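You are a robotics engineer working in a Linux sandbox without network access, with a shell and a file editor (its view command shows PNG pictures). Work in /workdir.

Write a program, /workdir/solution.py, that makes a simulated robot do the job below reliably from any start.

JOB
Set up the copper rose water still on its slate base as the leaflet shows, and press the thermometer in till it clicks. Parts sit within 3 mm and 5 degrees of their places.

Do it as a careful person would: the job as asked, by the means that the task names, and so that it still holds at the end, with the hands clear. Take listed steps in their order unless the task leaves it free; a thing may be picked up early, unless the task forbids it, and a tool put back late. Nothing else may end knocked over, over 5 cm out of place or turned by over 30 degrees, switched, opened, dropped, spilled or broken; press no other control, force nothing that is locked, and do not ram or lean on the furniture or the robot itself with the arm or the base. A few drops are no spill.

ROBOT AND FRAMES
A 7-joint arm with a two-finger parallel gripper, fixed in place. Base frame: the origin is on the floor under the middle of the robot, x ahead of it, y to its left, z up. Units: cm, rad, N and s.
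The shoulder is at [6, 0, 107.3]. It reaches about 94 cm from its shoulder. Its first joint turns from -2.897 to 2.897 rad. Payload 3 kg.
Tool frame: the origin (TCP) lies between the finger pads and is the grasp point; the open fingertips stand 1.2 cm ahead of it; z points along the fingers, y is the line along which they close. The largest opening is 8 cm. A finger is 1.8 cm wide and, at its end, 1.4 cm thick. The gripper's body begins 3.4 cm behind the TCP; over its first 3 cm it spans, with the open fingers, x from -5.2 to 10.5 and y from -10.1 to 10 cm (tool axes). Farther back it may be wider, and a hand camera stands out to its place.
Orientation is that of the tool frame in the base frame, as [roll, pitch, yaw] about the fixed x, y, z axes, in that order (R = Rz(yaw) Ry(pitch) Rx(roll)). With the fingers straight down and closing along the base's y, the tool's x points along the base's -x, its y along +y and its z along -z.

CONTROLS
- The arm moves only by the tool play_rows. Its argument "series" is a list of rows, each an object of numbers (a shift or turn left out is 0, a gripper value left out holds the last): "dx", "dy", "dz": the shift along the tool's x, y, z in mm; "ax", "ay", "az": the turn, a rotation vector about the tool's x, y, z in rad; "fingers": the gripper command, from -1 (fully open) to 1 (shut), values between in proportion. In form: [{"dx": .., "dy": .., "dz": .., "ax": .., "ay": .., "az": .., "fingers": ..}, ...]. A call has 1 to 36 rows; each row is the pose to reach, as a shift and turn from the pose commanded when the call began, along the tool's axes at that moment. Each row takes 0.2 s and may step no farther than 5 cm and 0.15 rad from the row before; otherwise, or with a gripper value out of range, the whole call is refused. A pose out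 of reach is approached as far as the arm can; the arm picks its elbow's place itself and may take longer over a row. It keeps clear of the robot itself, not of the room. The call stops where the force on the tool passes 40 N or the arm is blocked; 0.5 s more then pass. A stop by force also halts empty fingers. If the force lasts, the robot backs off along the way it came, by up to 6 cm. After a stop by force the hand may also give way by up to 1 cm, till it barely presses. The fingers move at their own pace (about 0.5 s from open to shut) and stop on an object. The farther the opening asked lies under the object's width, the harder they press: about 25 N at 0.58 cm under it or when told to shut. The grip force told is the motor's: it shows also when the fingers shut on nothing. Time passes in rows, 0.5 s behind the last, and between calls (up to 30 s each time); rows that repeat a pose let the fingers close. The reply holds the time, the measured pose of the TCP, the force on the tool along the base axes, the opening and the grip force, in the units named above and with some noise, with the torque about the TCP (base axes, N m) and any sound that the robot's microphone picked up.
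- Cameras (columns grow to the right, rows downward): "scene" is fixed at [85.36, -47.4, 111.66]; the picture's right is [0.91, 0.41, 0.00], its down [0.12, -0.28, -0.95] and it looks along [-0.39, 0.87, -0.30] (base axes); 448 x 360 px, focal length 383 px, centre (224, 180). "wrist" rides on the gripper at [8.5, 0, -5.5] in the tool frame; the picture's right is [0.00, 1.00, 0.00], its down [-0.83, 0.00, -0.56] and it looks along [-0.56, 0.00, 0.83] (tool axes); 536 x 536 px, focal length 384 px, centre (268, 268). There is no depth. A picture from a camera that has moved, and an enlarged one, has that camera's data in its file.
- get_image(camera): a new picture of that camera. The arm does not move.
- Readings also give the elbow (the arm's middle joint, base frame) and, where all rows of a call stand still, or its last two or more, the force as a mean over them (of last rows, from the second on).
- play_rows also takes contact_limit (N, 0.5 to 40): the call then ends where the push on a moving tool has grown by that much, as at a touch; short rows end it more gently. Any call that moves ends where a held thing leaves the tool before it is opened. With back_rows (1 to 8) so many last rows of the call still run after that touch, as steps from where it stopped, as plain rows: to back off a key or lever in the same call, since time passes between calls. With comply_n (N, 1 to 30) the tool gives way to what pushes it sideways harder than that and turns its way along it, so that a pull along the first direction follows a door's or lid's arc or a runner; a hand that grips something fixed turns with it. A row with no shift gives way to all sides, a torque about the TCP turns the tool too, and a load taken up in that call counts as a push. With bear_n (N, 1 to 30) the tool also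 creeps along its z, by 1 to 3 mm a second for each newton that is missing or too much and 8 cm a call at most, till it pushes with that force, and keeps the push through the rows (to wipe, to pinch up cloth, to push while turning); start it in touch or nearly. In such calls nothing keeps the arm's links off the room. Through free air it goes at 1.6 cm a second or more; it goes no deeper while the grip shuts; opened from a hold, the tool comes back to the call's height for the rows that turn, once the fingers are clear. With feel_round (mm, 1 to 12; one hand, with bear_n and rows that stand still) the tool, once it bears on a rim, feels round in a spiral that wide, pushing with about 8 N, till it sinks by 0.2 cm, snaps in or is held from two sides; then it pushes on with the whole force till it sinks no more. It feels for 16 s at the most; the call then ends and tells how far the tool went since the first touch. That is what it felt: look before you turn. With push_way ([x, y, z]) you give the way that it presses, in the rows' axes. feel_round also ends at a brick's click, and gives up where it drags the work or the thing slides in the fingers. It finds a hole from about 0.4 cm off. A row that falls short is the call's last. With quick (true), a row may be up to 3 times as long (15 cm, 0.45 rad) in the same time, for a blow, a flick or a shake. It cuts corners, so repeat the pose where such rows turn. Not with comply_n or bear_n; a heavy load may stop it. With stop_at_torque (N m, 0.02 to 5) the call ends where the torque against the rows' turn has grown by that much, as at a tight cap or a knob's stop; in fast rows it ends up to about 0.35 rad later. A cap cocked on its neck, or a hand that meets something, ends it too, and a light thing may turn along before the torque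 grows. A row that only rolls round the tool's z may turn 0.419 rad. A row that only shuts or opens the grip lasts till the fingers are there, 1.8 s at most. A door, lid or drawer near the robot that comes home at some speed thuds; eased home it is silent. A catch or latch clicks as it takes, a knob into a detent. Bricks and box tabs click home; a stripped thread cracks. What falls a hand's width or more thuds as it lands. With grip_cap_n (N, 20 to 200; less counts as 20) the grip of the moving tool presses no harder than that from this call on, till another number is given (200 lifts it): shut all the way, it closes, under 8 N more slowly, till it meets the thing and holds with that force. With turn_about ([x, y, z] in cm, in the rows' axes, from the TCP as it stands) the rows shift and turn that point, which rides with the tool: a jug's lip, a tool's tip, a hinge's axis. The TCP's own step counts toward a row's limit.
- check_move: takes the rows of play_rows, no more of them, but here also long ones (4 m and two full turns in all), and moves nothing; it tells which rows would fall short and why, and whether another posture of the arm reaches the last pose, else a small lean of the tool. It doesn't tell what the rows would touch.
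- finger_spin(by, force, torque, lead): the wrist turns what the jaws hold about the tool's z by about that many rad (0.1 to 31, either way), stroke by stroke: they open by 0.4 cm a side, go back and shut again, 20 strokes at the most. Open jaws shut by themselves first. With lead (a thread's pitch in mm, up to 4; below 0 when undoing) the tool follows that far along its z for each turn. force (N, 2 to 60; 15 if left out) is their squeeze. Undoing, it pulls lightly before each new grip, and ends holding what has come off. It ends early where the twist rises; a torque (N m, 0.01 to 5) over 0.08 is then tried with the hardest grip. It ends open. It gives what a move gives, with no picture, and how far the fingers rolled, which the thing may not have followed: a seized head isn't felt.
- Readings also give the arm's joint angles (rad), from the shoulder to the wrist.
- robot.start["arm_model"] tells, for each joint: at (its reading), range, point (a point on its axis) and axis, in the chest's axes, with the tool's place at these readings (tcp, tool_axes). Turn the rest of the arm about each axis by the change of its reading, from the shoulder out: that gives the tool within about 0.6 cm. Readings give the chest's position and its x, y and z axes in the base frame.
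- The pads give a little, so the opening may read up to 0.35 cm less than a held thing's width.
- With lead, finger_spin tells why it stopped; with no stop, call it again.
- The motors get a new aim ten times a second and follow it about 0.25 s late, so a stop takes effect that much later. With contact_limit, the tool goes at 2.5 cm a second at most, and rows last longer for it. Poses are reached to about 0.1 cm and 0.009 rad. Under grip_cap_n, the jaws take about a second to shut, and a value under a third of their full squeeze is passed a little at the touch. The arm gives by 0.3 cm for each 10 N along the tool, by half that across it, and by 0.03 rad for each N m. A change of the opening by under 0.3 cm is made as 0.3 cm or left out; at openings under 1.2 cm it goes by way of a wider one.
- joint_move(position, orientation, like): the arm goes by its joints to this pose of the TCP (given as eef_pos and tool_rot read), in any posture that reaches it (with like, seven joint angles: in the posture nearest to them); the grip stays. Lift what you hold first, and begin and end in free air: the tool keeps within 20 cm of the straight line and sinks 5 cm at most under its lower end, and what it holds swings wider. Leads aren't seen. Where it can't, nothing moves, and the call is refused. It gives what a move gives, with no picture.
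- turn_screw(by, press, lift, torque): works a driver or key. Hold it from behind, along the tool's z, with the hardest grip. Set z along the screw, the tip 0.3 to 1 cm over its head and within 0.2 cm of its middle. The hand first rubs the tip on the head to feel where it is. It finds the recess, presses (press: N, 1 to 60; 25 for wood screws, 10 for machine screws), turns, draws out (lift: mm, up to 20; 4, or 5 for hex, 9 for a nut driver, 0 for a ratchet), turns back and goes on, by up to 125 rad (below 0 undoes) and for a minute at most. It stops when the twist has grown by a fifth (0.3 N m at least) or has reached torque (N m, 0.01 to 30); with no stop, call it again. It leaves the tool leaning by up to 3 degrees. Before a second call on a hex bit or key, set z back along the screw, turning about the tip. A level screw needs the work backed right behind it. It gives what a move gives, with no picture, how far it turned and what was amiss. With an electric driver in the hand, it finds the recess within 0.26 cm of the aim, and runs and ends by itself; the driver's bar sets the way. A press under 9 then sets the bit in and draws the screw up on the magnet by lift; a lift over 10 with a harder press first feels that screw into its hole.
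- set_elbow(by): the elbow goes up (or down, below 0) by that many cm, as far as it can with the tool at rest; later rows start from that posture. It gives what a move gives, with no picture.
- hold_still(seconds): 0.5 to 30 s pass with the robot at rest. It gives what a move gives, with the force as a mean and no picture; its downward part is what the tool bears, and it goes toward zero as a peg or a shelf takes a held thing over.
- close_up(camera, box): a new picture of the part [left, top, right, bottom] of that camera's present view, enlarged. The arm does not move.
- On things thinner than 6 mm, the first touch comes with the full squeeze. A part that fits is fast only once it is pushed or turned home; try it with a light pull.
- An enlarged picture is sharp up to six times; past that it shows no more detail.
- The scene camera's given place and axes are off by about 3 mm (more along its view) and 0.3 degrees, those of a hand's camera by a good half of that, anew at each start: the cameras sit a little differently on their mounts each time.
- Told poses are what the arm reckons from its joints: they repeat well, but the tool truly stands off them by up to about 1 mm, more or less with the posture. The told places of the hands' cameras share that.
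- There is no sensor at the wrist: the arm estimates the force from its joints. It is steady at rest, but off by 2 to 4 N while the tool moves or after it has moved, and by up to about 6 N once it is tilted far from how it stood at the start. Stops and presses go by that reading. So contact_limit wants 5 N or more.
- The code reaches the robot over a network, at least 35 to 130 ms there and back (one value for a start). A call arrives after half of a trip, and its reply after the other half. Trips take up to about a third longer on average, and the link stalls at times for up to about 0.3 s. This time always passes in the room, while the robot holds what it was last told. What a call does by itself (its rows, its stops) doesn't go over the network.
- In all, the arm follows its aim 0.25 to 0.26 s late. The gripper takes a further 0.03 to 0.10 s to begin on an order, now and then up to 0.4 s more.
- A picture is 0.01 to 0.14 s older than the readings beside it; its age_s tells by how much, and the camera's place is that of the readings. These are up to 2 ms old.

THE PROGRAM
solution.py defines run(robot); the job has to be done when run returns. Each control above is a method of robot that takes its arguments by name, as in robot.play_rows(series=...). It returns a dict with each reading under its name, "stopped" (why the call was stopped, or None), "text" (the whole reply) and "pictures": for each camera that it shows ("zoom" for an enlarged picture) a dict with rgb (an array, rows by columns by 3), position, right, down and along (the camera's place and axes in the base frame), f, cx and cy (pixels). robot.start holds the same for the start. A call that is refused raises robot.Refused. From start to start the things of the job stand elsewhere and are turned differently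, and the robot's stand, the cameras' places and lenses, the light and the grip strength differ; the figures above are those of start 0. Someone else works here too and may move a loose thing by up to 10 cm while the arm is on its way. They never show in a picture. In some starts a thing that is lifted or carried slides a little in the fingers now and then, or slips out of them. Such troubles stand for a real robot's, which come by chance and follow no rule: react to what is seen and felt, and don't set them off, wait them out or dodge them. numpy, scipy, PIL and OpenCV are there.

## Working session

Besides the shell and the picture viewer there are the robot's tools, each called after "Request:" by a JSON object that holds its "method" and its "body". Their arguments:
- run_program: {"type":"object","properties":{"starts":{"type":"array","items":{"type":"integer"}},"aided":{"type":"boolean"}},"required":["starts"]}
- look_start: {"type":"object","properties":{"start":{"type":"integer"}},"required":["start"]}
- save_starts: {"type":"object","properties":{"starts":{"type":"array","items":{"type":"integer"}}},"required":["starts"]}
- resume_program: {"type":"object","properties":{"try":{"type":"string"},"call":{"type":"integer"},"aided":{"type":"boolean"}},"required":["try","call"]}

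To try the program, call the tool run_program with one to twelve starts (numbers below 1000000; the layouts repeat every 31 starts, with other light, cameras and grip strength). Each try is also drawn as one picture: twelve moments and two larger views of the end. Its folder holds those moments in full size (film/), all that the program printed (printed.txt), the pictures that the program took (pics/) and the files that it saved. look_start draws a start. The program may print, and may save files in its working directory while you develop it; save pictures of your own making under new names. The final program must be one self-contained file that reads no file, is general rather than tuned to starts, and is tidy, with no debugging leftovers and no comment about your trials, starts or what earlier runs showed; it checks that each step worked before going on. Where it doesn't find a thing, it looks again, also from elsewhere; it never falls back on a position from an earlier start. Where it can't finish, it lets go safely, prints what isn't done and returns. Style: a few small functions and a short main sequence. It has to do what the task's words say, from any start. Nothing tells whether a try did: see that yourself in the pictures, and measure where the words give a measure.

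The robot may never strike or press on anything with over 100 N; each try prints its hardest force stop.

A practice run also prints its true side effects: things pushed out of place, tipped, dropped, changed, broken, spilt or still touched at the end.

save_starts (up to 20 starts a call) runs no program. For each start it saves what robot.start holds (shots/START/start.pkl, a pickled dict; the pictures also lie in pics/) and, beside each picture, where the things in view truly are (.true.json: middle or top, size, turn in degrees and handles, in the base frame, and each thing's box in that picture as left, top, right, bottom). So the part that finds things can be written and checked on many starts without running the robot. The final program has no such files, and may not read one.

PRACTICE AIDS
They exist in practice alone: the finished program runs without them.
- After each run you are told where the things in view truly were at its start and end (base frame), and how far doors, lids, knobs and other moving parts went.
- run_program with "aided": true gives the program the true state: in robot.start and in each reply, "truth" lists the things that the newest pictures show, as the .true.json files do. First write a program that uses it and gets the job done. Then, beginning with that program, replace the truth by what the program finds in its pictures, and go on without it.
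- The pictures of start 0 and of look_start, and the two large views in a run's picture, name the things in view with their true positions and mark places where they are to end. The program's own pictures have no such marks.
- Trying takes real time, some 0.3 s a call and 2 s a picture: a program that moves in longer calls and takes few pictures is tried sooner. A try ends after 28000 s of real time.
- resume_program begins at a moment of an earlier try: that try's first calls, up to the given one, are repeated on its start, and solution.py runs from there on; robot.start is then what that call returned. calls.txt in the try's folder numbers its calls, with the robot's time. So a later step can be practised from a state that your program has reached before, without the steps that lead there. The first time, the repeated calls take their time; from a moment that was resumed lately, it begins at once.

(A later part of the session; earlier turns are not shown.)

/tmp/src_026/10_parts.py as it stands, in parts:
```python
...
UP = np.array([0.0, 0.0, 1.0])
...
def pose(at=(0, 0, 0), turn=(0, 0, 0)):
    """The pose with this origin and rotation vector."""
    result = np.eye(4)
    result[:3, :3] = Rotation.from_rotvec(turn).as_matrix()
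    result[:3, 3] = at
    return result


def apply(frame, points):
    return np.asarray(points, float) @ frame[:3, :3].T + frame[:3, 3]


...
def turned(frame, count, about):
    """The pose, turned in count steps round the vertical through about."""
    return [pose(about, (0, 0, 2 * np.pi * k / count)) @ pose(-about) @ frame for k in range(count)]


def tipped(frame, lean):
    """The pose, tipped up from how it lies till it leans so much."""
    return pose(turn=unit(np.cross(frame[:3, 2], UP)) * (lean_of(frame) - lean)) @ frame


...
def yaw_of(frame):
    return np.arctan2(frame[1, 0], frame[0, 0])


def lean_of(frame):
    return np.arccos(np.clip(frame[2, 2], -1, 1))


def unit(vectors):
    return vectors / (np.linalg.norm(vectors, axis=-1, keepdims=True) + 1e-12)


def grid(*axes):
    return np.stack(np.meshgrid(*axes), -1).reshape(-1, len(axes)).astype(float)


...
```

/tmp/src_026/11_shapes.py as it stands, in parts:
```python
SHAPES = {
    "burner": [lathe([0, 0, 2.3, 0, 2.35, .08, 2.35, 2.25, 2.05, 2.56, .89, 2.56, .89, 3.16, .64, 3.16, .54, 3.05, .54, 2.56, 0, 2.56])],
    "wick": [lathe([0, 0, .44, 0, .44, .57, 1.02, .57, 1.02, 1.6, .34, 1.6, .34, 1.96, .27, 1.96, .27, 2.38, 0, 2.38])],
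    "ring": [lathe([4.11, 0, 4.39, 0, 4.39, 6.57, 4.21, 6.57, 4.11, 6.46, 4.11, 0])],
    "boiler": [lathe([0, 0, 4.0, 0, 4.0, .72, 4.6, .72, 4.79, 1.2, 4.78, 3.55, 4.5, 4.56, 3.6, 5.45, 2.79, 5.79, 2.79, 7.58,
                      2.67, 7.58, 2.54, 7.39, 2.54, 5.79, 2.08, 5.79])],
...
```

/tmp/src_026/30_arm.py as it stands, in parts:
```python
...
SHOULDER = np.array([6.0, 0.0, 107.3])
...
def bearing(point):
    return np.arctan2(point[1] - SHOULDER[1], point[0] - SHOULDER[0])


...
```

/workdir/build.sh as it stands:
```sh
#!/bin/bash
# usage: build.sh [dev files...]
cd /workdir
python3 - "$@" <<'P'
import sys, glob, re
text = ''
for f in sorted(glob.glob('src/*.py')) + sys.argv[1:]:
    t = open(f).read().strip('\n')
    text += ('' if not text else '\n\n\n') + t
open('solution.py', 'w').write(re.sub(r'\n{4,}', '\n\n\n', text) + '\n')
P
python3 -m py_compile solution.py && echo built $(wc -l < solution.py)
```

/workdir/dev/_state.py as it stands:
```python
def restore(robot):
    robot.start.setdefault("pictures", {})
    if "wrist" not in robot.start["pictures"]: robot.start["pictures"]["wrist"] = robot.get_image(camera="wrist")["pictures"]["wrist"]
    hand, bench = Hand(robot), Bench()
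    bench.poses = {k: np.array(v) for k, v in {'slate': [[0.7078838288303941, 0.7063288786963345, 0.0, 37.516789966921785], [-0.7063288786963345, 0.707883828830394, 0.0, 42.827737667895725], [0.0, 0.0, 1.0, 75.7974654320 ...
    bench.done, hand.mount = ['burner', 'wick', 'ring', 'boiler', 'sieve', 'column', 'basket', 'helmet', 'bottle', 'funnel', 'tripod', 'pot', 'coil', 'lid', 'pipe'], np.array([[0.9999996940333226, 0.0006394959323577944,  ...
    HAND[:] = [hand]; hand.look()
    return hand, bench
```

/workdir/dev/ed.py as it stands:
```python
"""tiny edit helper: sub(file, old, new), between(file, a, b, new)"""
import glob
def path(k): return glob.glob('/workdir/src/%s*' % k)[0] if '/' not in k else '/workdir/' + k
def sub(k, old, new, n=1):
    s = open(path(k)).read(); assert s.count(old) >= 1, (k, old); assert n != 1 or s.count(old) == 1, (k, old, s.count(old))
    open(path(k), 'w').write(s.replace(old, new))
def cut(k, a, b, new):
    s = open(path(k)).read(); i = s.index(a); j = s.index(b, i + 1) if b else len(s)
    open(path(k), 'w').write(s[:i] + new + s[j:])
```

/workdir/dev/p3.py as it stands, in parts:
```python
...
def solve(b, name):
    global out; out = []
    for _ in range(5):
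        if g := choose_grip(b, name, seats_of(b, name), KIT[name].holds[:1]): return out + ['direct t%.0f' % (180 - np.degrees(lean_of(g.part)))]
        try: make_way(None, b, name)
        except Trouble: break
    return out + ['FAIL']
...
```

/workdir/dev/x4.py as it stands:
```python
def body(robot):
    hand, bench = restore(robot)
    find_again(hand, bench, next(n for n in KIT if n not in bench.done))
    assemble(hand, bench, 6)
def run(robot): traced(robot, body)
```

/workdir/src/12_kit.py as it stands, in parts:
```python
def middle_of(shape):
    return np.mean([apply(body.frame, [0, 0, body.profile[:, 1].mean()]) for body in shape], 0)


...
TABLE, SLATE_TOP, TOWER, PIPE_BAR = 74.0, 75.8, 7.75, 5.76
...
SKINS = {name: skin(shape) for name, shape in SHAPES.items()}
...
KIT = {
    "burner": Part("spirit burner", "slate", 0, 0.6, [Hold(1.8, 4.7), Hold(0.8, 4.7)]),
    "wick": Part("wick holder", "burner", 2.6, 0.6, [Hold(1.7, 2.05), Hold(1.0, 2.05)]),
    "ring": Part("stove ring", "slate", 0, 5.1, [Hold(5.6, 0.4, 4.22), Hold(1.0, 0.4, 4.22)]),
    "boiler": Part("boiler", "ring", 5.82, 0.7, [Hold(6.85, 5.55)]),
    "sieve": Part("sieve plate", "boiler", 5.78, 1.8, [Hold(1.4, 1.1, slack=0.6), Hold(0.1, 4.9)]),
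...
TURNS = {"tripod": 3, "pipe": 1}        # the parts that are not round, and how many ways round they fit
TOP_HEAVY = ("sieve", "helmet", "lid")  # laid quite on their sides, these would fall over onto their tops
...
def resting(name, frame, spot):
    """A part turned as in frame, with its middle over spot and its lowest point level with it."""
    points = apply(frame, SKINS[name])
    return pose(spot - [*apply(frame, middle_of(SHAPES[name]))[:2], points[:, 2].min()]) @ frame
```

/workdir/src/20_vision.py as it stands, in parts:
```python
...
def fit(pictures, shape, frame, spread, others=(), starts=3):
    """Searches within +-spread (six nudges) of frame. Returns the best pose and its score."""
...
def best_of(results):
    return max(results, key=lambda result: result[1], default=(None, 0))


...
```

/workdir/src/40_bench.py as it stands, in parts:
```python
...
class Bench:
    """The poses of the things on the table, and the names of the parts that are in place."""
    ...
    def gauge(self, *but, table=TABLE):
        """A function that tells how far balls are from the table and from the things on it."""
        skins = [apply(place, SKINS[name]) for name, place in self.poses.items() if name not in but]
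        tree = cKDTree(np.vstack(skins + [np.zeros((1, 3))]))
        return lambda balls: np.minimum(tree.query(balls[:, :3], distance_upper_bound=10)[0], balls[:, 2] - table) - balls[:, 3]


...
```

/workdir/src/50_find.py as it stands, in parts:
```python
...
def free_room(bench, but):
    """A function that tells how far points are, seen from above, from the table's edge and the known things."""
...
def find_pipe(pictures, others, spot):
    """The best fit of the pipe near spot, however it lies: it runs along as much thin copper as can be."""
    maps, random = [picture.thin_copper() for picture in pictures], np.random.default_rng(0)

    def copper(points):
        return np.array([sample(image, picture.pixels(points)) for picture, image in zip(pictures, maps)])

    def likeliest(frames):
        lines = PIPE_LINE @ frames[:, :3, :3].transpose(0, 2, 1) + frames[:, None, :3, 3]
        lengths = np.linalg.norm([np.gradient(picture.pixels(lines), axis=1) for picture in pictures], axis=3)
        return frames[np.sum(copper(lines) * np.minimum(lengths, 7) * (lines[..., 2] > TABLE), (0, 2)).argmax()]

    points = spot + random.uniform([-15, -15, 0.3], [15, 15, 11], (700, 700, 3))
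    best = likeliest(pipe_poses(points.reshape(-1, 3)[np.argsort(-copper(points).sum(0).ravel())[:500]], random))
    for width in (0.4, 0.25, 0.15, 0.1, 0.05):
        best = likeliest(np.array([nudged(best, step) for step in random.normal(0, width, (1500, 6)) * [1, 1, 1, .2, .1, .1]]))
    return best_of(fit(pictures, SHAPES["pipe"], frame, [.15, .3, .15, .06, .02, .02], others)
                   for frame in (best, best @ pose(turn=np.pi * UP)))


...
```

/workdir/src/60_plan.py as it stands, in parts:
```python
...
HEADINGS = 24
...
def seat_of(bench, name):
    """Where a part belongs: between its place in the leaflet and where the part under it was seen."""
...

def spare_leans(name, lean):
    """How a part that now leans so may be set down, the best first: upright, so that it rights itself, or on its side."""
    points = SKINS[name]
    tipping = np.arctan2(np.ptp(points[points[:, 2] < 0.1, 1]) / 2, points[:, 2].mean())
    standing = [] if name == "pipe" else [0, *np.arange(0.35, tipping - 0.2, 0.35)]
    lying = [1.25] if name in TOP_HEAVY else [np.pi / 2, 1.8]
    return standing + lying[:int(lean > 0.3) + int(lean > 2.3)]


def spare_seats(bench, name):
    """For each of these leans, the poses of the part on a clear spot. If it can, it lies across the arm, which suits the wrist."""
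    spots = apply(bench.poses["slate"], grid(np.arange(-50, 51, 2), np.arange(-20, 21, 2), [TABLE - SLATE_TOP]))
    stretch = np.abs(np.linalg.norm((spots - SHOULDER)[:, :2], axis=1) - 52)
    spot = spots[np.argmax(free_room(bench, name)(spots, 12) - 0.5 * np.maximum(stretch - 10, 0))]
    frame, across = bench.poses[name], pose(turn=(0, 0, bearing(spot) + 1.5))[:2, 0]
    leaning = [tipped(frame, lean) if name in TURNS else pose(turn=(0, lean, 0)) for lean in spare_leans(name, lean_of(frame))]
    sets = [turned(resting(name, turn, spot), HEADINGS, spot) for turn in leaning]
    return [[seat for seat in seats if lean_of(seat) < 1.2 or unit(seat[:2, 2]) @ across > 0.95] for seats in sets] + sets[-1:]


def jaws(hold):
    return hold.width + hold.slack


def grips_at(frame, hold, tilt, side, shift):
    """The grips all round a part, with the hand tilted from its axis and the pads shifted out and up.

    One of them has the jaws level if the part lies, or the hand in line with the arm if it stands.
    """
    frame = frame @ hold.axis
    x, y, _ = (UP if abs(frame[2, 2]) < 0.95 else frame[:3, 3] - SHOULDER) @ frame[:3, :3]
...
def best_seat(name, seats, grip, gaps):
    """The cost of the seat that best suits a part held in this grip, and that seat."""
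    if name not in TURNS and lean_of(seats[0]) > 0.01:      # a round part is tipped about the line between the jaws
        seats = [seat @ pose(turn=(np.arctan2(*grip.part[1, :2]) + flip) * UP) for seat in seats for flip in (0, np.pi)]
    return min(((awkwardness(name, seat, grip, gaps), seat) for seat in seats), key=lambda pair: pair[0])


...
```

View /workdir/runs/032_start120/film.png

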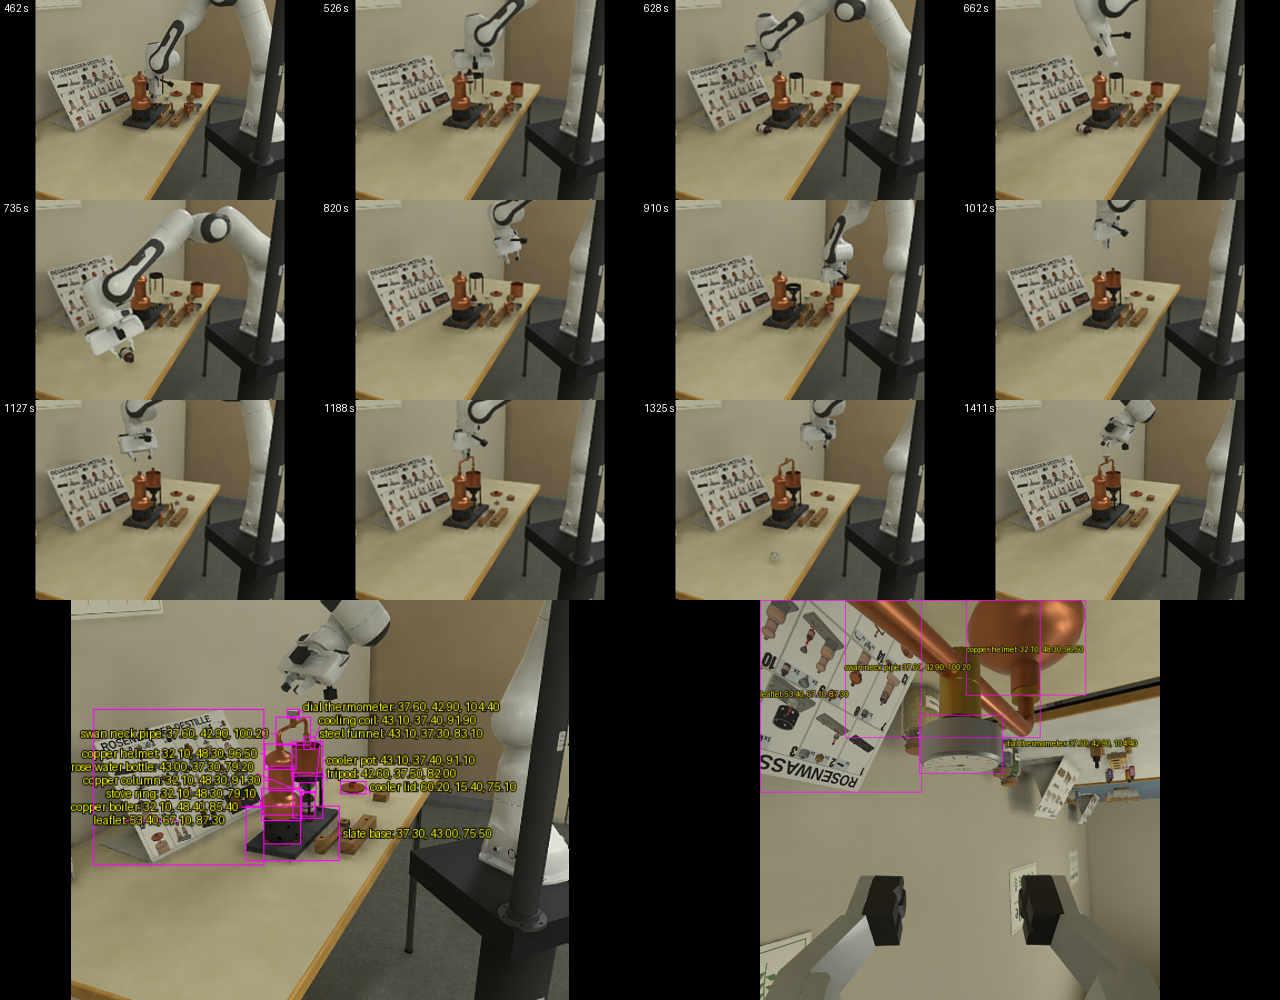

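View /workdir/runs/026_start120/film.png

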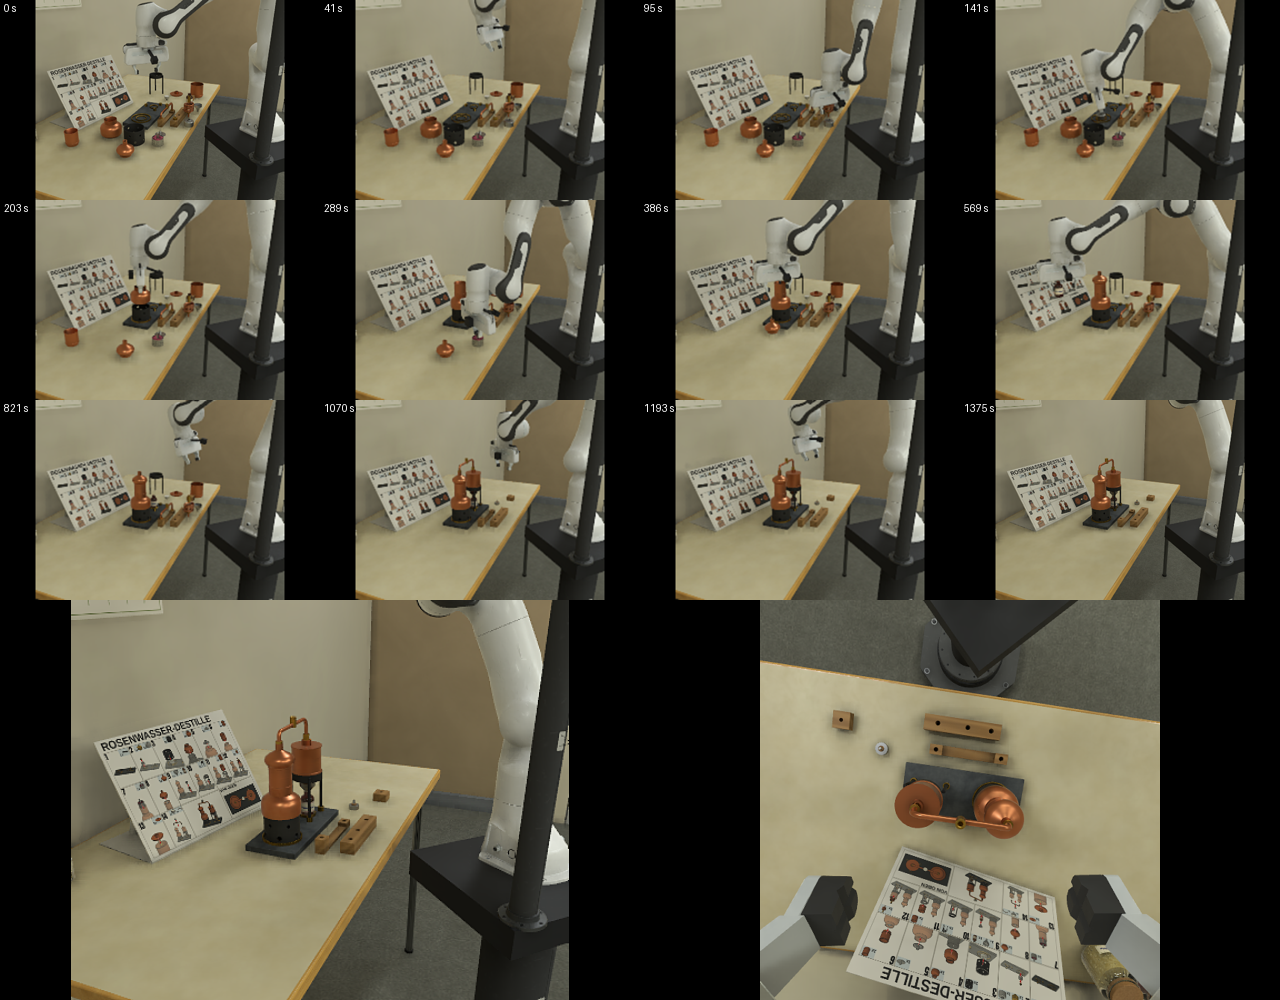

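```bash
cd /workdir && diff <(head -470 runs/026_start120/calls.txt) <(head -470 runs/032_start120/calls.txt) | head -20; sed -n '440,475p' runs/032_start120/calls.txt; head -3 runs/026_start120/calls.txt; ls runs/032_start120/film
```

```text
340,470c340,470
< 340 801.2 s play_rows
< 341 802.6 s play_rows
< 342 802.7 s close_up
< 343 804.1 s play_rows
< 344 806.9 s play_rows
< 345 808.3 s play_rows
< 346 808.4 s close_up
< 347 809.8 s play_rows
< 348 812.8 s play_rows
< 349 813.8 s play_rows
< 350 815.8 s play_rows
< 351 815.9 s close_up
< 352 820.6 s play_rows
< 353 820.7 s get_image
< 354 825.5 s play_rows
< 355 825.6 s close_up
< 356 827.1 s play_rows
< 357 829.1 s play_rows
< 358 830.3 s play_rows
440 984.2 s play_rows
441 986.4 s play_rows
442 989.1 s play_rows
443 990.2 s play_rows
444 992.2 s play_rows
445 992.3 s close_up
446 994.5 s play_rows
447 994.6 s get_image
448 1000.3 s play_rows
449 1000.4 s close_up
450 1002.0 s play_rows
451 1003.7 s play_rows
452 1005.1 s play_rows
453 1007.1 s play_rows
454 1008.5 s play_rows
455 1008.6 s close_up
456 1011.9 s play_rows
457 1012.0 s close_up
458 1014.2 s play_rows
459 1017.2 s play_rows
460 1018.1 s play_rows
461 1020.1 s play_rows
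462 1020.2 s close_up
463 1027.0 s play_rows
464 1027.1 s get_image
465 1032.9 s play_rows
466 1033.0 s close_up
467 1034.0 s play_rows
468 1036.0 s play_rows
469 1036.1 s get_image
470 1036.2 s get_image
471 1038.7 s play_rows
472 1038.8 s get_image
473 1042.4 s play_rows
474 1042.5 s get_image
475 1047.5 s play_rows
1 3.4 s play_rows
2 3.5 s get_image
3 5.1 s play_rows
00_462s.png
01_526s.png
02_628s.png
03_662s.png
04_735s.png
05_820s.png
06_910s.png
07_1012s.png
08_1127s.png
09_1188s.png
10_1325s.png
11_1411s.png
```

```bash
cd /workdir && cat dev/load.py; ls shots/0 shots/0/pics; python3 - <<'P'
import json,glob
for s in range(31):
    for f in glob.glob('shots/%d/pics/*scene*.true.json'%s):
        T=json.load(open(f)); T=T if isinstance(T,list) else T.get('things',T)
        if s==0: print(str(T)[:600])
P
```

```text
import glob as _g
for _f in sorted(_g.glob('/workdir/src/*.py')) + ['/workdir/dev/viz.py']:
    exec(compile(open(_f).read(), _f, 'exec'))
shots/0:
pics
start.pkl

shots/0/pics:
000_scene.json
000_scene.png
000_scene.true.json
000_wrist.json
000_wrist.png
000_wrist.true.json
[{'name': 'spirit burner', 'centre': [29.3, 47.2, 75.6], 'size': [4.7, 4.7, 3.2], 'yaw': -3.0, 'tilt': 0, 'foot_top_z': [74.0, 77.2], 'box': [174, 177, 190, 191]}, {'name': 'wick holder', 'centre': [36.6, 34.5, 77.7], 'size': [2.1, 2.1, 2.4], 'yaw': -45.0, 'tilt': 0, 'foot_top_z': [76.4, 78.9], 'box': [178, 189, 185, 197]}, {'name': 'stove ring', 'centre': [27.1, 62.8, 77.3], 'size': [8.8, 8.8, 6.6], 'yaw': 157.0, 'tilt': 0, 'foot_top_z': [74.0, 80.6], 'box': [186, 152, 213, 177]}, {'name': 'copper boiler', 'centre': [36.5, 71.8, 77.8], 'size': [9.6, 9.6, 7.6], 'yaw': 40.0, 'tilt': 0, 'foot_to
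```

```bash
cd /workdir && cat > dev/p5.py <<'P'
"""lying pipe, both faces, at the slates of all layouts"""
exec(open('/workdir/dev/p3.py').read().split("if __name__")[0])
import json
def slates():
    for s in range(31):
        T = {t['name']: t for f in sorted(glob.glob('shots/%d/pics/*.true.json' % s)) for t in json.load(open(f))}
        if 'slate base' in T and 'leaflet' in T:
            t, l = T['slate base'], T['leaflet']
            yield s, pose((*t['centre'][:2], SLATE_TOP), (0, 0, np.radians(t['yaw']))), pose((*l['centre'][:2], TABLE), (0, 0, np.radians(l['yaw']))) @ pose((0, -7.5, 0))
def set_aside(hand, b, name, grip, seats):
    c, seat = best_seat(name, seats, grip, b.gauge(name)); out.append('%s->%.0f(h%.1f t%.0f)' % (name, np.degrees(lean_of(seat)), grip.hold.height, 180 - np.degrees(lean_of(grip.part))))
    b.poses[name] = resting(name, tipped(seat, 1.59), np.r_[apply(seat, middle_of(SHAPES[name]))[:2], TABLE - 0.03])
if __name__ == '__main__':
  for i, (s, S, L) in enumerate(slates()):
    if i % int(sys.argv[2]) != int(sys.argv[1]): continue
    for face in (1, -1):
        b = Bench(); b.poses = dict(slate=S, leaflet=L)
        for n in list(KIT)[:-2]: b.poses[n] = seat_of(b, n); b.done.append(n)
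        b.poses['pipe'] = resting('pipe', S @ pose(turn=(0, 0, 0.5)) @ pose(turn=(face * 1.59, 0, 0)), apply(S, (-24, -8, -1.83))); t = time.time()
        print(s, 'dist %.0f' % np.hypot(*(S[:2, 3] - SHOULDER[:2])), 'off %.0f' % np.degrees(yaw_of(S) + np.pi / 2 - bearing(S[:3, 3])), face, solve(b, 'pipe'), '%.0fs' % (time.time() - t), flush=True)
P
(OMP_NUM_THREADS=1 python3 dev/p5.py 0 4 > /tmp/a.txt 2>&1 &  OMP_NUM_THREADS=1 python3 dev/p5.py 1 4 > /tmp/b.txt 2>&1; wait); cat /tmp/a.txt /tmp/b.txt | cut -c1-200
```

```text
Traceback (most recent call last):
  File "/workdir/dev/p5.py", line 14, in <module>
    for i, (s, S, L) in enumerate(slates()):
                        ~~~~~~~~~^^^^^^^^^^
  File "/workdir/dev/p5.py", line 6, in slates
    T = {t['name']: t for f in sorted(glob.glob('shots/%d/pics/*.true.json' % s)) for t in json.load(open(f))}
         ~^^^^^^^^
TypeError: string indices must be integers, not 'str'
Traceback (most recent call last):
  File "/workdir/dev/p5.py", line 14, in <module>
    for i, (s, S, L) in enumerate(slates()):
                        ~~~~~~~~~^^^^^^^^^^
  File "/workdir/dev/p5.py", line 6, in slates
    T = {t['name']: t for f in sorted(glob.glob('shots/%d/pics/*.true.json' % s)) for t in json.load(open(f))}
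         ~^^^^^^^^
TypeError: string indices must be integers, not 'str'
```

```bash
cd /workdir && sed -i "s/for t in json.load(open(f))}/for t in (lambda T: T if isinstance(T, list) else T['things'])(json.load(open(f)))}/" dev/p5.py
(OMP_NUM_THREADS=1 python3 dev/p5.py 0 4 > /tmp/a.txt 2>&1 &  OMP_NUM_THREADS=1 python3 dev/p5.py 1 4 > /tmp/b.txt 2>&1; wait); cat /tmp/a.txt /tmp/b.txt | cut -c1-200
```

```text
(no output)
```

```bash
cd /workdir && python3 - <<'P'
import json,glob
for s in range(3):
    for f in glob.glob('shots/%d/pics/*.true.json'%s):
        T=json.load(open(f)); print(type(T), list(T)[:5] if isinstance(T,dict) else ''); T=T if isinstance(T,list) else T.get('things',T)
        print([t['name'] for t in T]); print([t for t in T if 'slate' in t['name'] or 'leaf' in t['name']])
P
```

```text
<class 'dict'> ['time_s', 'things']
['spirit burner', 'wick holder', 'stove ring', 'copper boiler', 'sieve plate', 'copper column', 'petal basket', 'copper helmet', 'rose water bottle', 'steel funnel', 'tripod', 'cooler pot', 'cooling coil', 'cooler lid', 'swan neck pipe', 'dial thermometer']
[]
<class 'dict'> ['time_s', 'things']
['spirit burner', 'wick holder', 'stove ring', 'copper boiler', 'sieve plate', 'copper column', 'petal basket', 'copper helmet', 'rose water bottle', 'steel funnel', 'tripod', 'cooler pot', 'cooling coil', 'cooler lid', 'swan neck pipe', 'dial thermometer']
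[]
<class 'dict'> ['time_s', 'things']
['spirit burner', 'wick holder', 'stove ring', 'copper boiler', 'sieve plate', 'copper column', 'petal basket', 'copper helmet', 'rose water bottle', 'steel funnel', 'tripod', 'cooler pot', 'cooling coil', 'cooler lid', 'swan neck pipe', 'dial thermometer']
[]
<class 'dict'> ['time_s', 'things']
['spirit burner', 'wick holder', 'stove ring', 'copper boiler', 'sieve plate', 'copper column', 'petal basket', 'copper helmet', 'rose water bottle', 'steel funnel', 'tripod', 'cooler pot', 'cooling coil', 'cooler lid', 'swan neck pipe', 'dial thermometer']
[]
<class 'dict'> ['time_s', 'things']
['spirit burner', 'wick holder', 'stove ring', 'copper boiler', 'sieve plate', 'copper column', 'petal basket', 'copper helmet', 'rose water bottle', 'steel funnel', 'tripod', 'cooler pot', 'cooling coil', 'cooler lid', 'swan neck pipe', 'dial thermometer']
[]
<class 'dict'> ['time_s', 'things']
['spirit burner', 'wick holder', 'stove ring', 'copper boiler', 'sieve plate', 'copper column', 'petal basket', 'copper helmet', 'rose water bottle', 'steel funnel', 'tripod', 'cooler pot', 'cooling coil', 'cooler lid', 'swan neck pipe', 'dial thermometer']
[]
```

```bash
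cd /workdir && python3 - <<'P'
import sys; sys.path.insert(0,'dev')
from ed import *
cut('dev/p5.py', "        if 'slate base' in T", "def set_aside", """        if 'swan neck pipe' in T:
            t = T['swan neck pipe']; S = pose((*t['centre'][:2], SLATE_TOP), (0, 0, np.radians(t['yaw']))) @ pose((0.27, 10.47, 0))
            yield s, S, S @ pose((0, 21, -1.8))
""")
P
(OMP_NUM_THREADS=1 python3 dev/p5.py 0 4 > /tmp/a.txt 2>&1 &  OMP_NUM_THREADS=1 python3 dev/p5.py 1 4 > /tmp/b.txt 2>&1; wait); cat /tmp/a.txt /tmp/b.txt | cut -c1-200
```

```text
0 dist 63 off 2 1 ['pipe->90(h-5.3 t91)', 'pipe->90(h7.5 t50)', 'pipe->90(h7.5 t50)', 'pipe->90(h7.5 t50)', 'pipe->90(h7.5 t50)', 'FAIL'] 17s
0 dist 63 off 2 -1 ['direct t50'] 0s
4 dist 60 off 20 1 ['pipe->90(h-5.3 t91)', 'pipe->90(h7.5 t50)', 'pipe->90(h7.5 t50)', 'pipe->90(h7.5 t50)', 'pipe->90(h7.5 t50)', 'FAIL'] 19s
4 dist 60 off 20 -1 ['direct t40'] 1s
8 dist 53 off 2 1 ['pipe->90(h-5.3 t91)', 'direct t50'] 5s
8 dist 53 off 2 -1 ['direct t50'] 0s
12 dist 53 off 2 1 ['pipe->90(h-5.3 t91)', 'direct t50'] 5s
12 dist 53 off 2 -1 ['direct t50'] 0s
16 dist 47 off 14 1 ['pipe->90(h-5.3 t91)', 'direct t50'] 5s
16 dist 47 off 14 -1 ['direct t40'] 1s
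20 dist 58 off 2 1 ['pipe->90(h-5.3 t91)', 'direct t40'] 5s
20 dist 58 off 2 -1 ['direct t50'] 0s
24 dist 58 off -8 1 ['pipe->90(h-5.3 t91)', 'direct t40'] 5s
24 dist 58 off -8 -1 ['pipe->90(h7.5 t50)', 'direct t40'] 4s
28 dist 63 off -7 1 ['pipe->90(h-5.3 t91)', 'pipe->90(h7.5 t50)', 'pipe->90(h7.5 t50)', 'pipe->90(h7.5 t50)', 'pipe->90(h7.5 t50)', 'FAIL'] 22s
28 dist 63 off -7 -1 ['pipe->90(h3.4 t50)', 'direct t40'] 4s
1 dist 53 off -3 1 ['pipe->90(h-5.3 t91)', 'direct t50'] 5s
1 dist 53 off -3 -1 ['direct t50'] 0s
5 dist 63 off -3 1 ['pipe->90(h3.4 t60)', 'pipe->90(h7.5 t50)', 'pipe->90(h7.5 t50)', 'pipe->90(h7.5 t50)', 'pipe->90(h7.5 t50)', 'FAIL'] 18s
5 dist 63 off -3 -1 ['pipe->90(h3.4 t50)', 'direct t50'] 4s
9 dist 58 off -4 1 ['pipe->90(h-5.3 t91)', 'direct t40'] 6s
9 dist 58 off -4 -1 ['pipe->90(h7.5 t50)', 'direct t40'] 4s
13 dist 58 off -8 1 ['pipe->90(h-5.3 t91)', 'direct t40'] 5s
13 dist 58 off -8 -1 ['pipe->90(h7.5 t50)', 'direct t40'] 4s
17 dist 58 off -8 1 ['pipe->90(h-5.3 t91)', 'direct t40'] 6s
17 dist 58 off -8 -1 ['pipe->90(h7.5 t50)', 'direct t40'] 4s
21 dist 58 off -8 1 ['pipe->90(h-5.3 t91)', 'direct t40'] 6s
21 dist 58 off -8 -1 ['pipe->90(h7.5 t50)', 'direct t40'] 4s
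25 dist 56 off -4 1 ['pipe->90(h-5.3 t91)', 'direct t40'] 5s
25 dist 56 off -4 -1 ['direct t50'] 1s
29 dist 61 off 1 1 ['pipe->90(h-5.3 t91)', 'pipe->90(h7.5 t50)', 'pipe->90(h7.5 t50)', 'pipe->90(h7.5 t50)', 'pipe->90(h7.5 t50)', 'FAIL'] 18s
29 dist 61 off 1 -1 ['direct t50'] 1s
```

```bash
cd /workdir && cp -r src /tmp/src_032 && python3 - <<'P'
import sys; sys.path.insert(0,'dev')
from ed import *
cut('60', "def spare_leans", "def jaws(hold)", '''def spare_leans(name, lean):
    """How a part that now leans so may be set down, the best first: upright, so that it rights itself, or on its side."""
    if name == "pipe":
        return [np.pi / 2, -0.3]        # it can't stand: laid flat, or tipped over onto its other side
    points = SKINS[name]
    tipping = np.arctan2(np.ptp(points[points[:, 2] < 0.1, 1]) / 2, points[:, 2].mean())
    lying = [1.25] if name in TOP_HEAVY else [np.pi / 2, 1.8]
    return [0, *np.arange(0.35, tipping - 0.2, 0.35), *lying[:int(lean > 0.3) + int(lean > 2.3)]]


def alike(frame, other):
    return frame[:3, 2] @ other[:3, 2] > 0.97 and np.linalg.norm((frame - other)[:3, 3]) < 3


def spare_seats(bench, name):
    """For each of these leans, the poses of the part on a clear spot. If it can, it lies across the arm, which suits the wrist."""
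    spots = apply(bench.poses["slate"], grid(np.arange(-50, 51, 2), np.arange(-20, 21, 2), [TABLE - SLATE_TOP]))
    stretch = np.abs(np.linalg.norm((spots - SHOULDER)[:, :2], axis=1) - 52)
    spot = spots[np.argmax(free_room(bench, name)(spots, 12) - 0.5 * np.maximum(stretch - 10, 0))]
    frame, across, best, rest = bench.poses[name], pose(turn=(0, 0, bearing(spot) + 1.5))[:2, 0], [], []
    for lean in spare_leans(name, lean_of(frame)):
        seats = turned(resting(name, tipped(frame, lean) if name in TURNS else pose(turn=(0, lean, 0)), spot), HEADINGS, spot)
        if not 0 <= lean < 1.2:
            rest.append(seats)
            seats = [seat for seat in seats if unit(seat[:2, 2]) @ across > 0.95]
        best.append(seats)
    return [seats for seats in best + rest if not any(alike(seat, frame) for seat in seats)]


''')
sub('50', '''    return best_of(fit(pictures, SHAPES["pipe"], frame, [.15, .3, .15, .06, .02, .02], others)
                   for frame in (best, best @ pose(turn=np.pi * UP)))''', '''    frame, score = best_of(fit(pictures, SHAPES["pipe"], frame, [.15, .3, .15, .06, .02, .02], others)
                           for frame in (best, best @ pose(turn=np.pi * UP)))
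    return frame, 1.5 * score       # it has few clear edges''')
P
(OMP_NUM_THREADS=1 python3 dev/p5.py 0 4 > /tmp/a.txt 2>&1 &  OMP_NUM_THREADS=1 python3 dev/p5.py 1 4 > /tmp/b.txt 2>&1; wait); cat /tmp/a.txt /tmp/b.txt | cut -c1-200
```

```text
0 dist 63 off 2 1 ['pipe->90(h-5.3 t91)', 'pipe->17(h7.5 t40)', 'direct t50'] 19s
0 dist 63 off 2 -1 ['direct t50'] 0s
4 dist 60 off 20 1 ['pipe->90(h-5.3 t91)', 'pipe->17(h7.5 t40)', 'direct t40'] 22s
4 dist 60 off 20 -1 ['direct t40'] 1s
8 dist 53 off 2 1 ['pipe->90(h-5.3 t91)', 'direct t50'] 5s
8 dist 53 off 2 -1 ['direct t50'] 0s
12 dist 53 off 2 1 ['pipe->90(h-5.3 t91)', 'direct t50'] 5s
12 dist 53 off 2 -1 ['direct t50'] 0s
16 dist 47 off 14 1 ['pipe->90(h-5.3 t91)', 'direct t50'] 5s
16 dist 47 off 14 -1 ['direct t40'] 1s
20 dist 58 off 2 1 ['pipe->90(h-5.3 t91)', 'direct t40'] 5s
20 dist 58 off 2 -1 ['direct t50'] 0s
24 dist 58 off -8 1 ['pipe->90(h-5.3 t91)', 'direct t40'] 5s
24 dist 58 off -8 -1 ['pipe->90(h7.5 t50)', 'direct t40'] 4s
28 dist 63 off -7 1 ['pipe->90(h-5.3 t91)', 'pipe->17(h7.5 t40)', 'direct t40'] 26s
28 dist 63 off -7 -1 ['pipe->90(h3.4 t50)', 'direct t40'] 4s
1 dist 53 off -3 1 ['pipe->90(h-5.3 t91)', 'direct t50'] 5s
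1 dist 53 off -3 -1 ['direct t50'] 0s
5 dist 63 off -3 1 ['pipe->90(h3.4 t60)', 'pipe->17(h7.5 t40)', 'direct t50'] 21s
5 dist 63 off -3 -1 ['pipe->90(h3.4 t50)', 'direct t50'] 4s
9 dist 58 off -4 1 ['pipe->90(h-5.3 t91)', 'direct t40'] 6s
9 dist 58 off -4 -1 ['pipe->90(h7.5 t50)', 'direct t40'] 4s
13 dist 58 off -8 1 ['pipe->90(h-5.3 t91)', 'direct t40'] 5s
13 dist 58 off -8 -1 ['pipe->90(h7.5 t50)', 'direct t40'] 4s
17 dist 58 off -8 1 ['pipe->90(h-5.3 t91)', 'direct t40'] 6s
17 dist 58 off -8 -1 ['pipe->90(h7.5 t50)', 'direct t40'] 4s
21 dist 58 off -8 1 ['pipe->90(h-5.3 t91)', 'direct t40'] 5s
21 dist 58 off -8 -1 ['pipe->90(h7.5 t50)', 'direct t40'] 4s
25 dist 56 off -4 1 ['pipe->90(h-5.3 t91)', 'direct t40'] 5s
25 dist 56 off -4 -1 ['direct t50'] 1s
29 dist 61 off 1 1 ['pipe->90(h-5.3 t91)', 'pipe->17(h7.5 t40)', 'direct t50'] 22s
29 dist 61 off 1 -1 ['direct t50'] 1s
```

```bash
cd /workdir && cat dev/res.py; wc -l runs/031_start113/calls.txt; python3 - <<'P'
s=open('/workdir/runs/031_start113/solution.py').read()
i=s.index('def restore(robot)'); j=s.index('def body',i)
open('/workdir/dev/_state.py','w').write(s[i:j])
print(s[i:j][:300])
P
tail -3 runs/031_start113/printed.txt; diff runs/031_start113/calls.txt runs/026_start113/calls.txt | head -4; tail -5 runs/031_start113/note.txt; ./build.sh dev/log.py dev/e7.py dev/_state.py dev/x4.py
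```

```text
"""res.py run call -> dev/_state.py with restore(robot) (empty hand)"""
exec(open('/workdir/dev/load.py').read())
import sys
L = pickle.load(open('runs/%s/log.pkl' % sys.argv[1], 'rb')); n = int(sys.argv[2])
S = [e for e in L if 'poses' in e and e['n'] <= n][-1]; print('state of call', S['n'], 'done', S['done'])
open('dev/_state.py', 'w').write('''def restore(robot):
    robot.start.setdefault("pictures", {})
    if "wrist" not in robot.start["pictures"]: robot.start["pictures"]["wrist"] = robot.get_image(camera="wrist")["pictures"]["wrist"]
    hand, bench = Hand(robot), Bench()
    bench.poses = {k: np.array(v) for k, v in %r.items()}
    bench.done, hand.mount = %r, np.array(%r)
    HAND[:] = [hand]
    return hand, bench
''' % ({k: v.tolist() for k, v in S['poses'].items()}, S['done'], S['mount'].tolist()))
802 runs/031_start113/calls.txt
def restore(robot):
    robot.start.setdefault("pictures", {})
    if "wrist" not in robot.start["pictures"]: robot.start["pictures"]["wrist"] = robot.get_image(camera="wrist")["pictures"]["wrist"]
    hand, bench = Hand(robot), Bench()
    bench.poses = {k: np.array(v) for k, v in {'slate': [[0.705
calls 506 time 1218
297,802c297,1541
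< 297 567.8 s get_image
< 298 568.0 s get_image
< 299 570.7 s play_rows
 grip#492 w2.90 d[-0.03  0.   -0.03][ 0.01 -0.01  0.  ] e[ 0.04 -0.01  0.03] t0/0.2
 grip#494 w2.90 d[-0.01 -0.01  0.01][ 0.   -0.    0.01] e[ 0.01  0.05 -0.02] t0/0.2
 lower#497 h0.81 touch
 press [0.07 0.08 0.81] F1; {'b': 10, 'f': 3}[ 0.18 -0.07  0.39] F8; [ 0.12 -0.11  0.39] F7; {'b': 10}[ 0.1  -0.12  0.38] F9; {'b': 17}[ 0.17 -0.05 -0.05] F16 SNAP; [ 0.18 -0.05 -0.05] F9; [ 0.07 -0.05 -0.02] F7;
 see#506 0.74 d[ 0.02 -0.05 -0.01] e[ 0.04 -0.01 -0.07] t0/0.3
built 1478
```

Request:
{"method": "resume_program", "body": {"try": "026_start113", "call": 296, "aided": true}}

```text
start 113: the program ran to its end; ended at 906 s after 154 calls; force stops 0; side effects: none; picture: runs/033_start113/film.png
truly, at the start (base frame, cm): spirit burner middle [28.3, 53.9, 75.6], turned -175.0 degrees; wick holder middle [33.1, 31.0, 77.7], turned -45.0 degrees; stove ring middle [13.5, 66.6, 77.3], turned 61.0 degrees; copper boiler middle [33.1, 63.2, 77.8], turned -42.0 degrees; sieve plate middle [23.2, 35.5, 74.9], turned 129.0 degrees; copper column middle [23.0, 77.6, 77.1], turned 63.0 degrees; petal basket middle [18.5, 43.3, 76.8], turned 81.0 degrees; copper helmet middle [38.4, 81.8, 77.1], turned -152.0 degrees; rose water bottle middle [71.4, 12.3, 77.4], turned -139.0 degrees; steel funnel middle [28.5, 40.8, 76.0], turned -27.0 degrees; tripod middle [59.3, 2.6, 80.2], turned -47.0 degrees; cooler pot middle [59.4, 19.7, 77.9], turned -36.0 degrees; cooling coil middle [51.1, 12.8, 79.7], turned 76.0 degrees; cooler lid middle [76.1, 20.6, 75.1], turned 160.0 degrees; swan neck pipe middle [40.5, 32.0, 78.5], turned -45.0 degrees; dial thermometer middle [77.9, 8.3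, 75.3], turned -21.0 degrees
truly, at the end (base frame, cm): stove ring middle [42.6, 44.8, 79.1], turned 32.0 degrees; copper boiler middle [42.6, 44.8, 85.4], turned -56.0 degrees; copper column middle [42.6, 44.8, 91.3], turned 32.0 degrees; copper helmet middle [42.6, 44.9, 96.5], turned 72.0 degrees; rose water bottle middle [53.6, 33.9, 79.2], turned -65.0 degrees; steel funnel middle [53.6, 33.8, 83.1], turned 47.0 degrees; tripod middle [53.2, 33.9, 82.0], turned 75.0 degrees; cooler pot middle [53.6, 33.9, 91.1], turned -51.0 degrees; cooling coil middle [53.6, 33.9, 91.9], turned 90.0 degrees; cooler lid middle [53.6, 33.9, 95.5], turned 175.0 degrees; swan neck pipe middle [10.2, 60.5, 74.8], turned -85.0 degrees; dial thermometer middle [77.9, 8.3, 75.3], turned -21.0 degrees
swan neck pipe: it slipped out of the fingers
swan neck pipe: there is no way to grip it
swan neck pipe: there is no way to grip it
Traceback (most recent call last):
  File "solution.py", line 1457, in traced
    try: body(robot)
         ~~~~^^^^^^^
  File "solution.py", line 1477, in body
    assemble(hand, bench, 6)
    ~~~~~~~~^^^^^^^^^^^^^^^^
  File "solution.py", line 1339, in assemble
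    raise Trouble(f"the {KIT[name].title} could not be fitted")
<run_path>.Trouble: the swan neck pipe could not be fitted

calls 154 time 248
```

```bash
cd /workdir && cat runs/033_start113/note.txt | cut -c1-170 | head -70
```

```text
 HUNT#14 pipe [40.5 32.1 74.6] 0.38 e[ 0.11  0.02 -0.21] t95/97.3 2s
 HUNT#22 pipe [40.5 32.  74. ] 0.40 e[ 0.09 -0.01 -0.16] t95/98.1 2s
 HUNT#30 pipe [38.5 30.8 74. ] 0.42 e[ 0.13  0.08 -0.32] t95/103.5 1s
 HUNT#38 pipe [44.5 31.5 74. ] 0.44 e[ 0.02  0.01 -0.18] t95/96.9 2s
pipe #38 t639/44
 plan lean 97->0 none 1s
 plan lean 97->90 tilt 90 hold 3.3 pick 2.6 seat 0.3 3s
 ASIDE pipe
 see#42 0.46 d[ 0.01 -0.05 -0.04] e[ 0.01 -0.04 -0.06] t95/94.6
 grip#48 w0.97 d[0.02 0.11 0.38][-0.04 -0.19  0.01] e[-0.58  0.81  3.28] t102/105.5
 TROUBLE#49 None
 HUNT#63 pipe [48.1 39.3 96.4] -0.17 e[ 2.8   5.22 16.82] t101/92.3 2s
 HUNT#72 pipe [34.9 39.6 74. ] 0.34 e[ 0.05  0.05 -0.29] t101/96.8 2s
 HUNT#80 pipe [30.6 39.8 74. ] 0.30 e[0.05 0.27 0.12] t101/106.4 2s
 HUNT#88 pipe [32.2 36.1 74. ] 0.36 e[ 0.2   0.15 -0.31] t101/110.7 2s
 HUNT#96 pipe [35.7 32.9 74. ] 0.46 e[ 0.06  0.01 -0.04] t101/100.5 2s
pipe #100 t767/121
 plan lean 100->0 none 1s
 plan lean 100->90 tilt 90 hold 3.3 pick 30.6 seat 0.3 7s
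 ASIDE pipe
 see#104 0.53 d[ 0.04  0.   -0.05] e[ 0.08  0.02 -0.08] t101/100.3
 grip#110 w0.97 d[ 0.05  0.03 -0.01][ 0.01  0.   -0.01] e[-0.13  0.08  0.94] t109/100.0
 grip#112 w0.97 d[0.03 0.02 0.04][0.01 0.02 0.01] e[0.19 0.24 0.9 ] t100/89.0
 lower#114 h-0.01 
 HUNT#131 pipe [10.1 60.6 74. ] 0.61 e[ 0.01 -0.03 -0.03] t91/91.1 1s
pipe #131 t835/163
 plan lean 91->0 none 1s
 plan lean 91->17 none 7s
 plan lean 91->17 none 7s
 plan lean 91->17 none 6s
 plan lean 91->17 none 6s
 TROUBLE#133 None
 HUNT#148 pipe [ 9.8 60.4 74. ] 0.59 e[ 0.01 -0.01 -0.04] t91/91.1 1s
pipe #152 t901/219
 plan lean 91->0 none 1s
 plan lean 91->17 none 7s
 plan lean 91->17 none 7s
 plan lean 91->17 none 6s
 plan lean 91->17 none 6s
Traceback (most recent call last):
  File "solution.py", line 1457, in traced
    try: body(robot)
         ~~~~^^^^^^^
  File "solution.py", line 1477, in body
    assemble(hand, bench, 6)
    ~~~~~~~~^^^^^^^^^^^^^^^^
  File "solution.py", line 1339, in assemble
    raise Trouble(f"the {KIT[name].title} could not be fitted")
<run_path>.Trouble: the swan neck pipe could not be fitted
```

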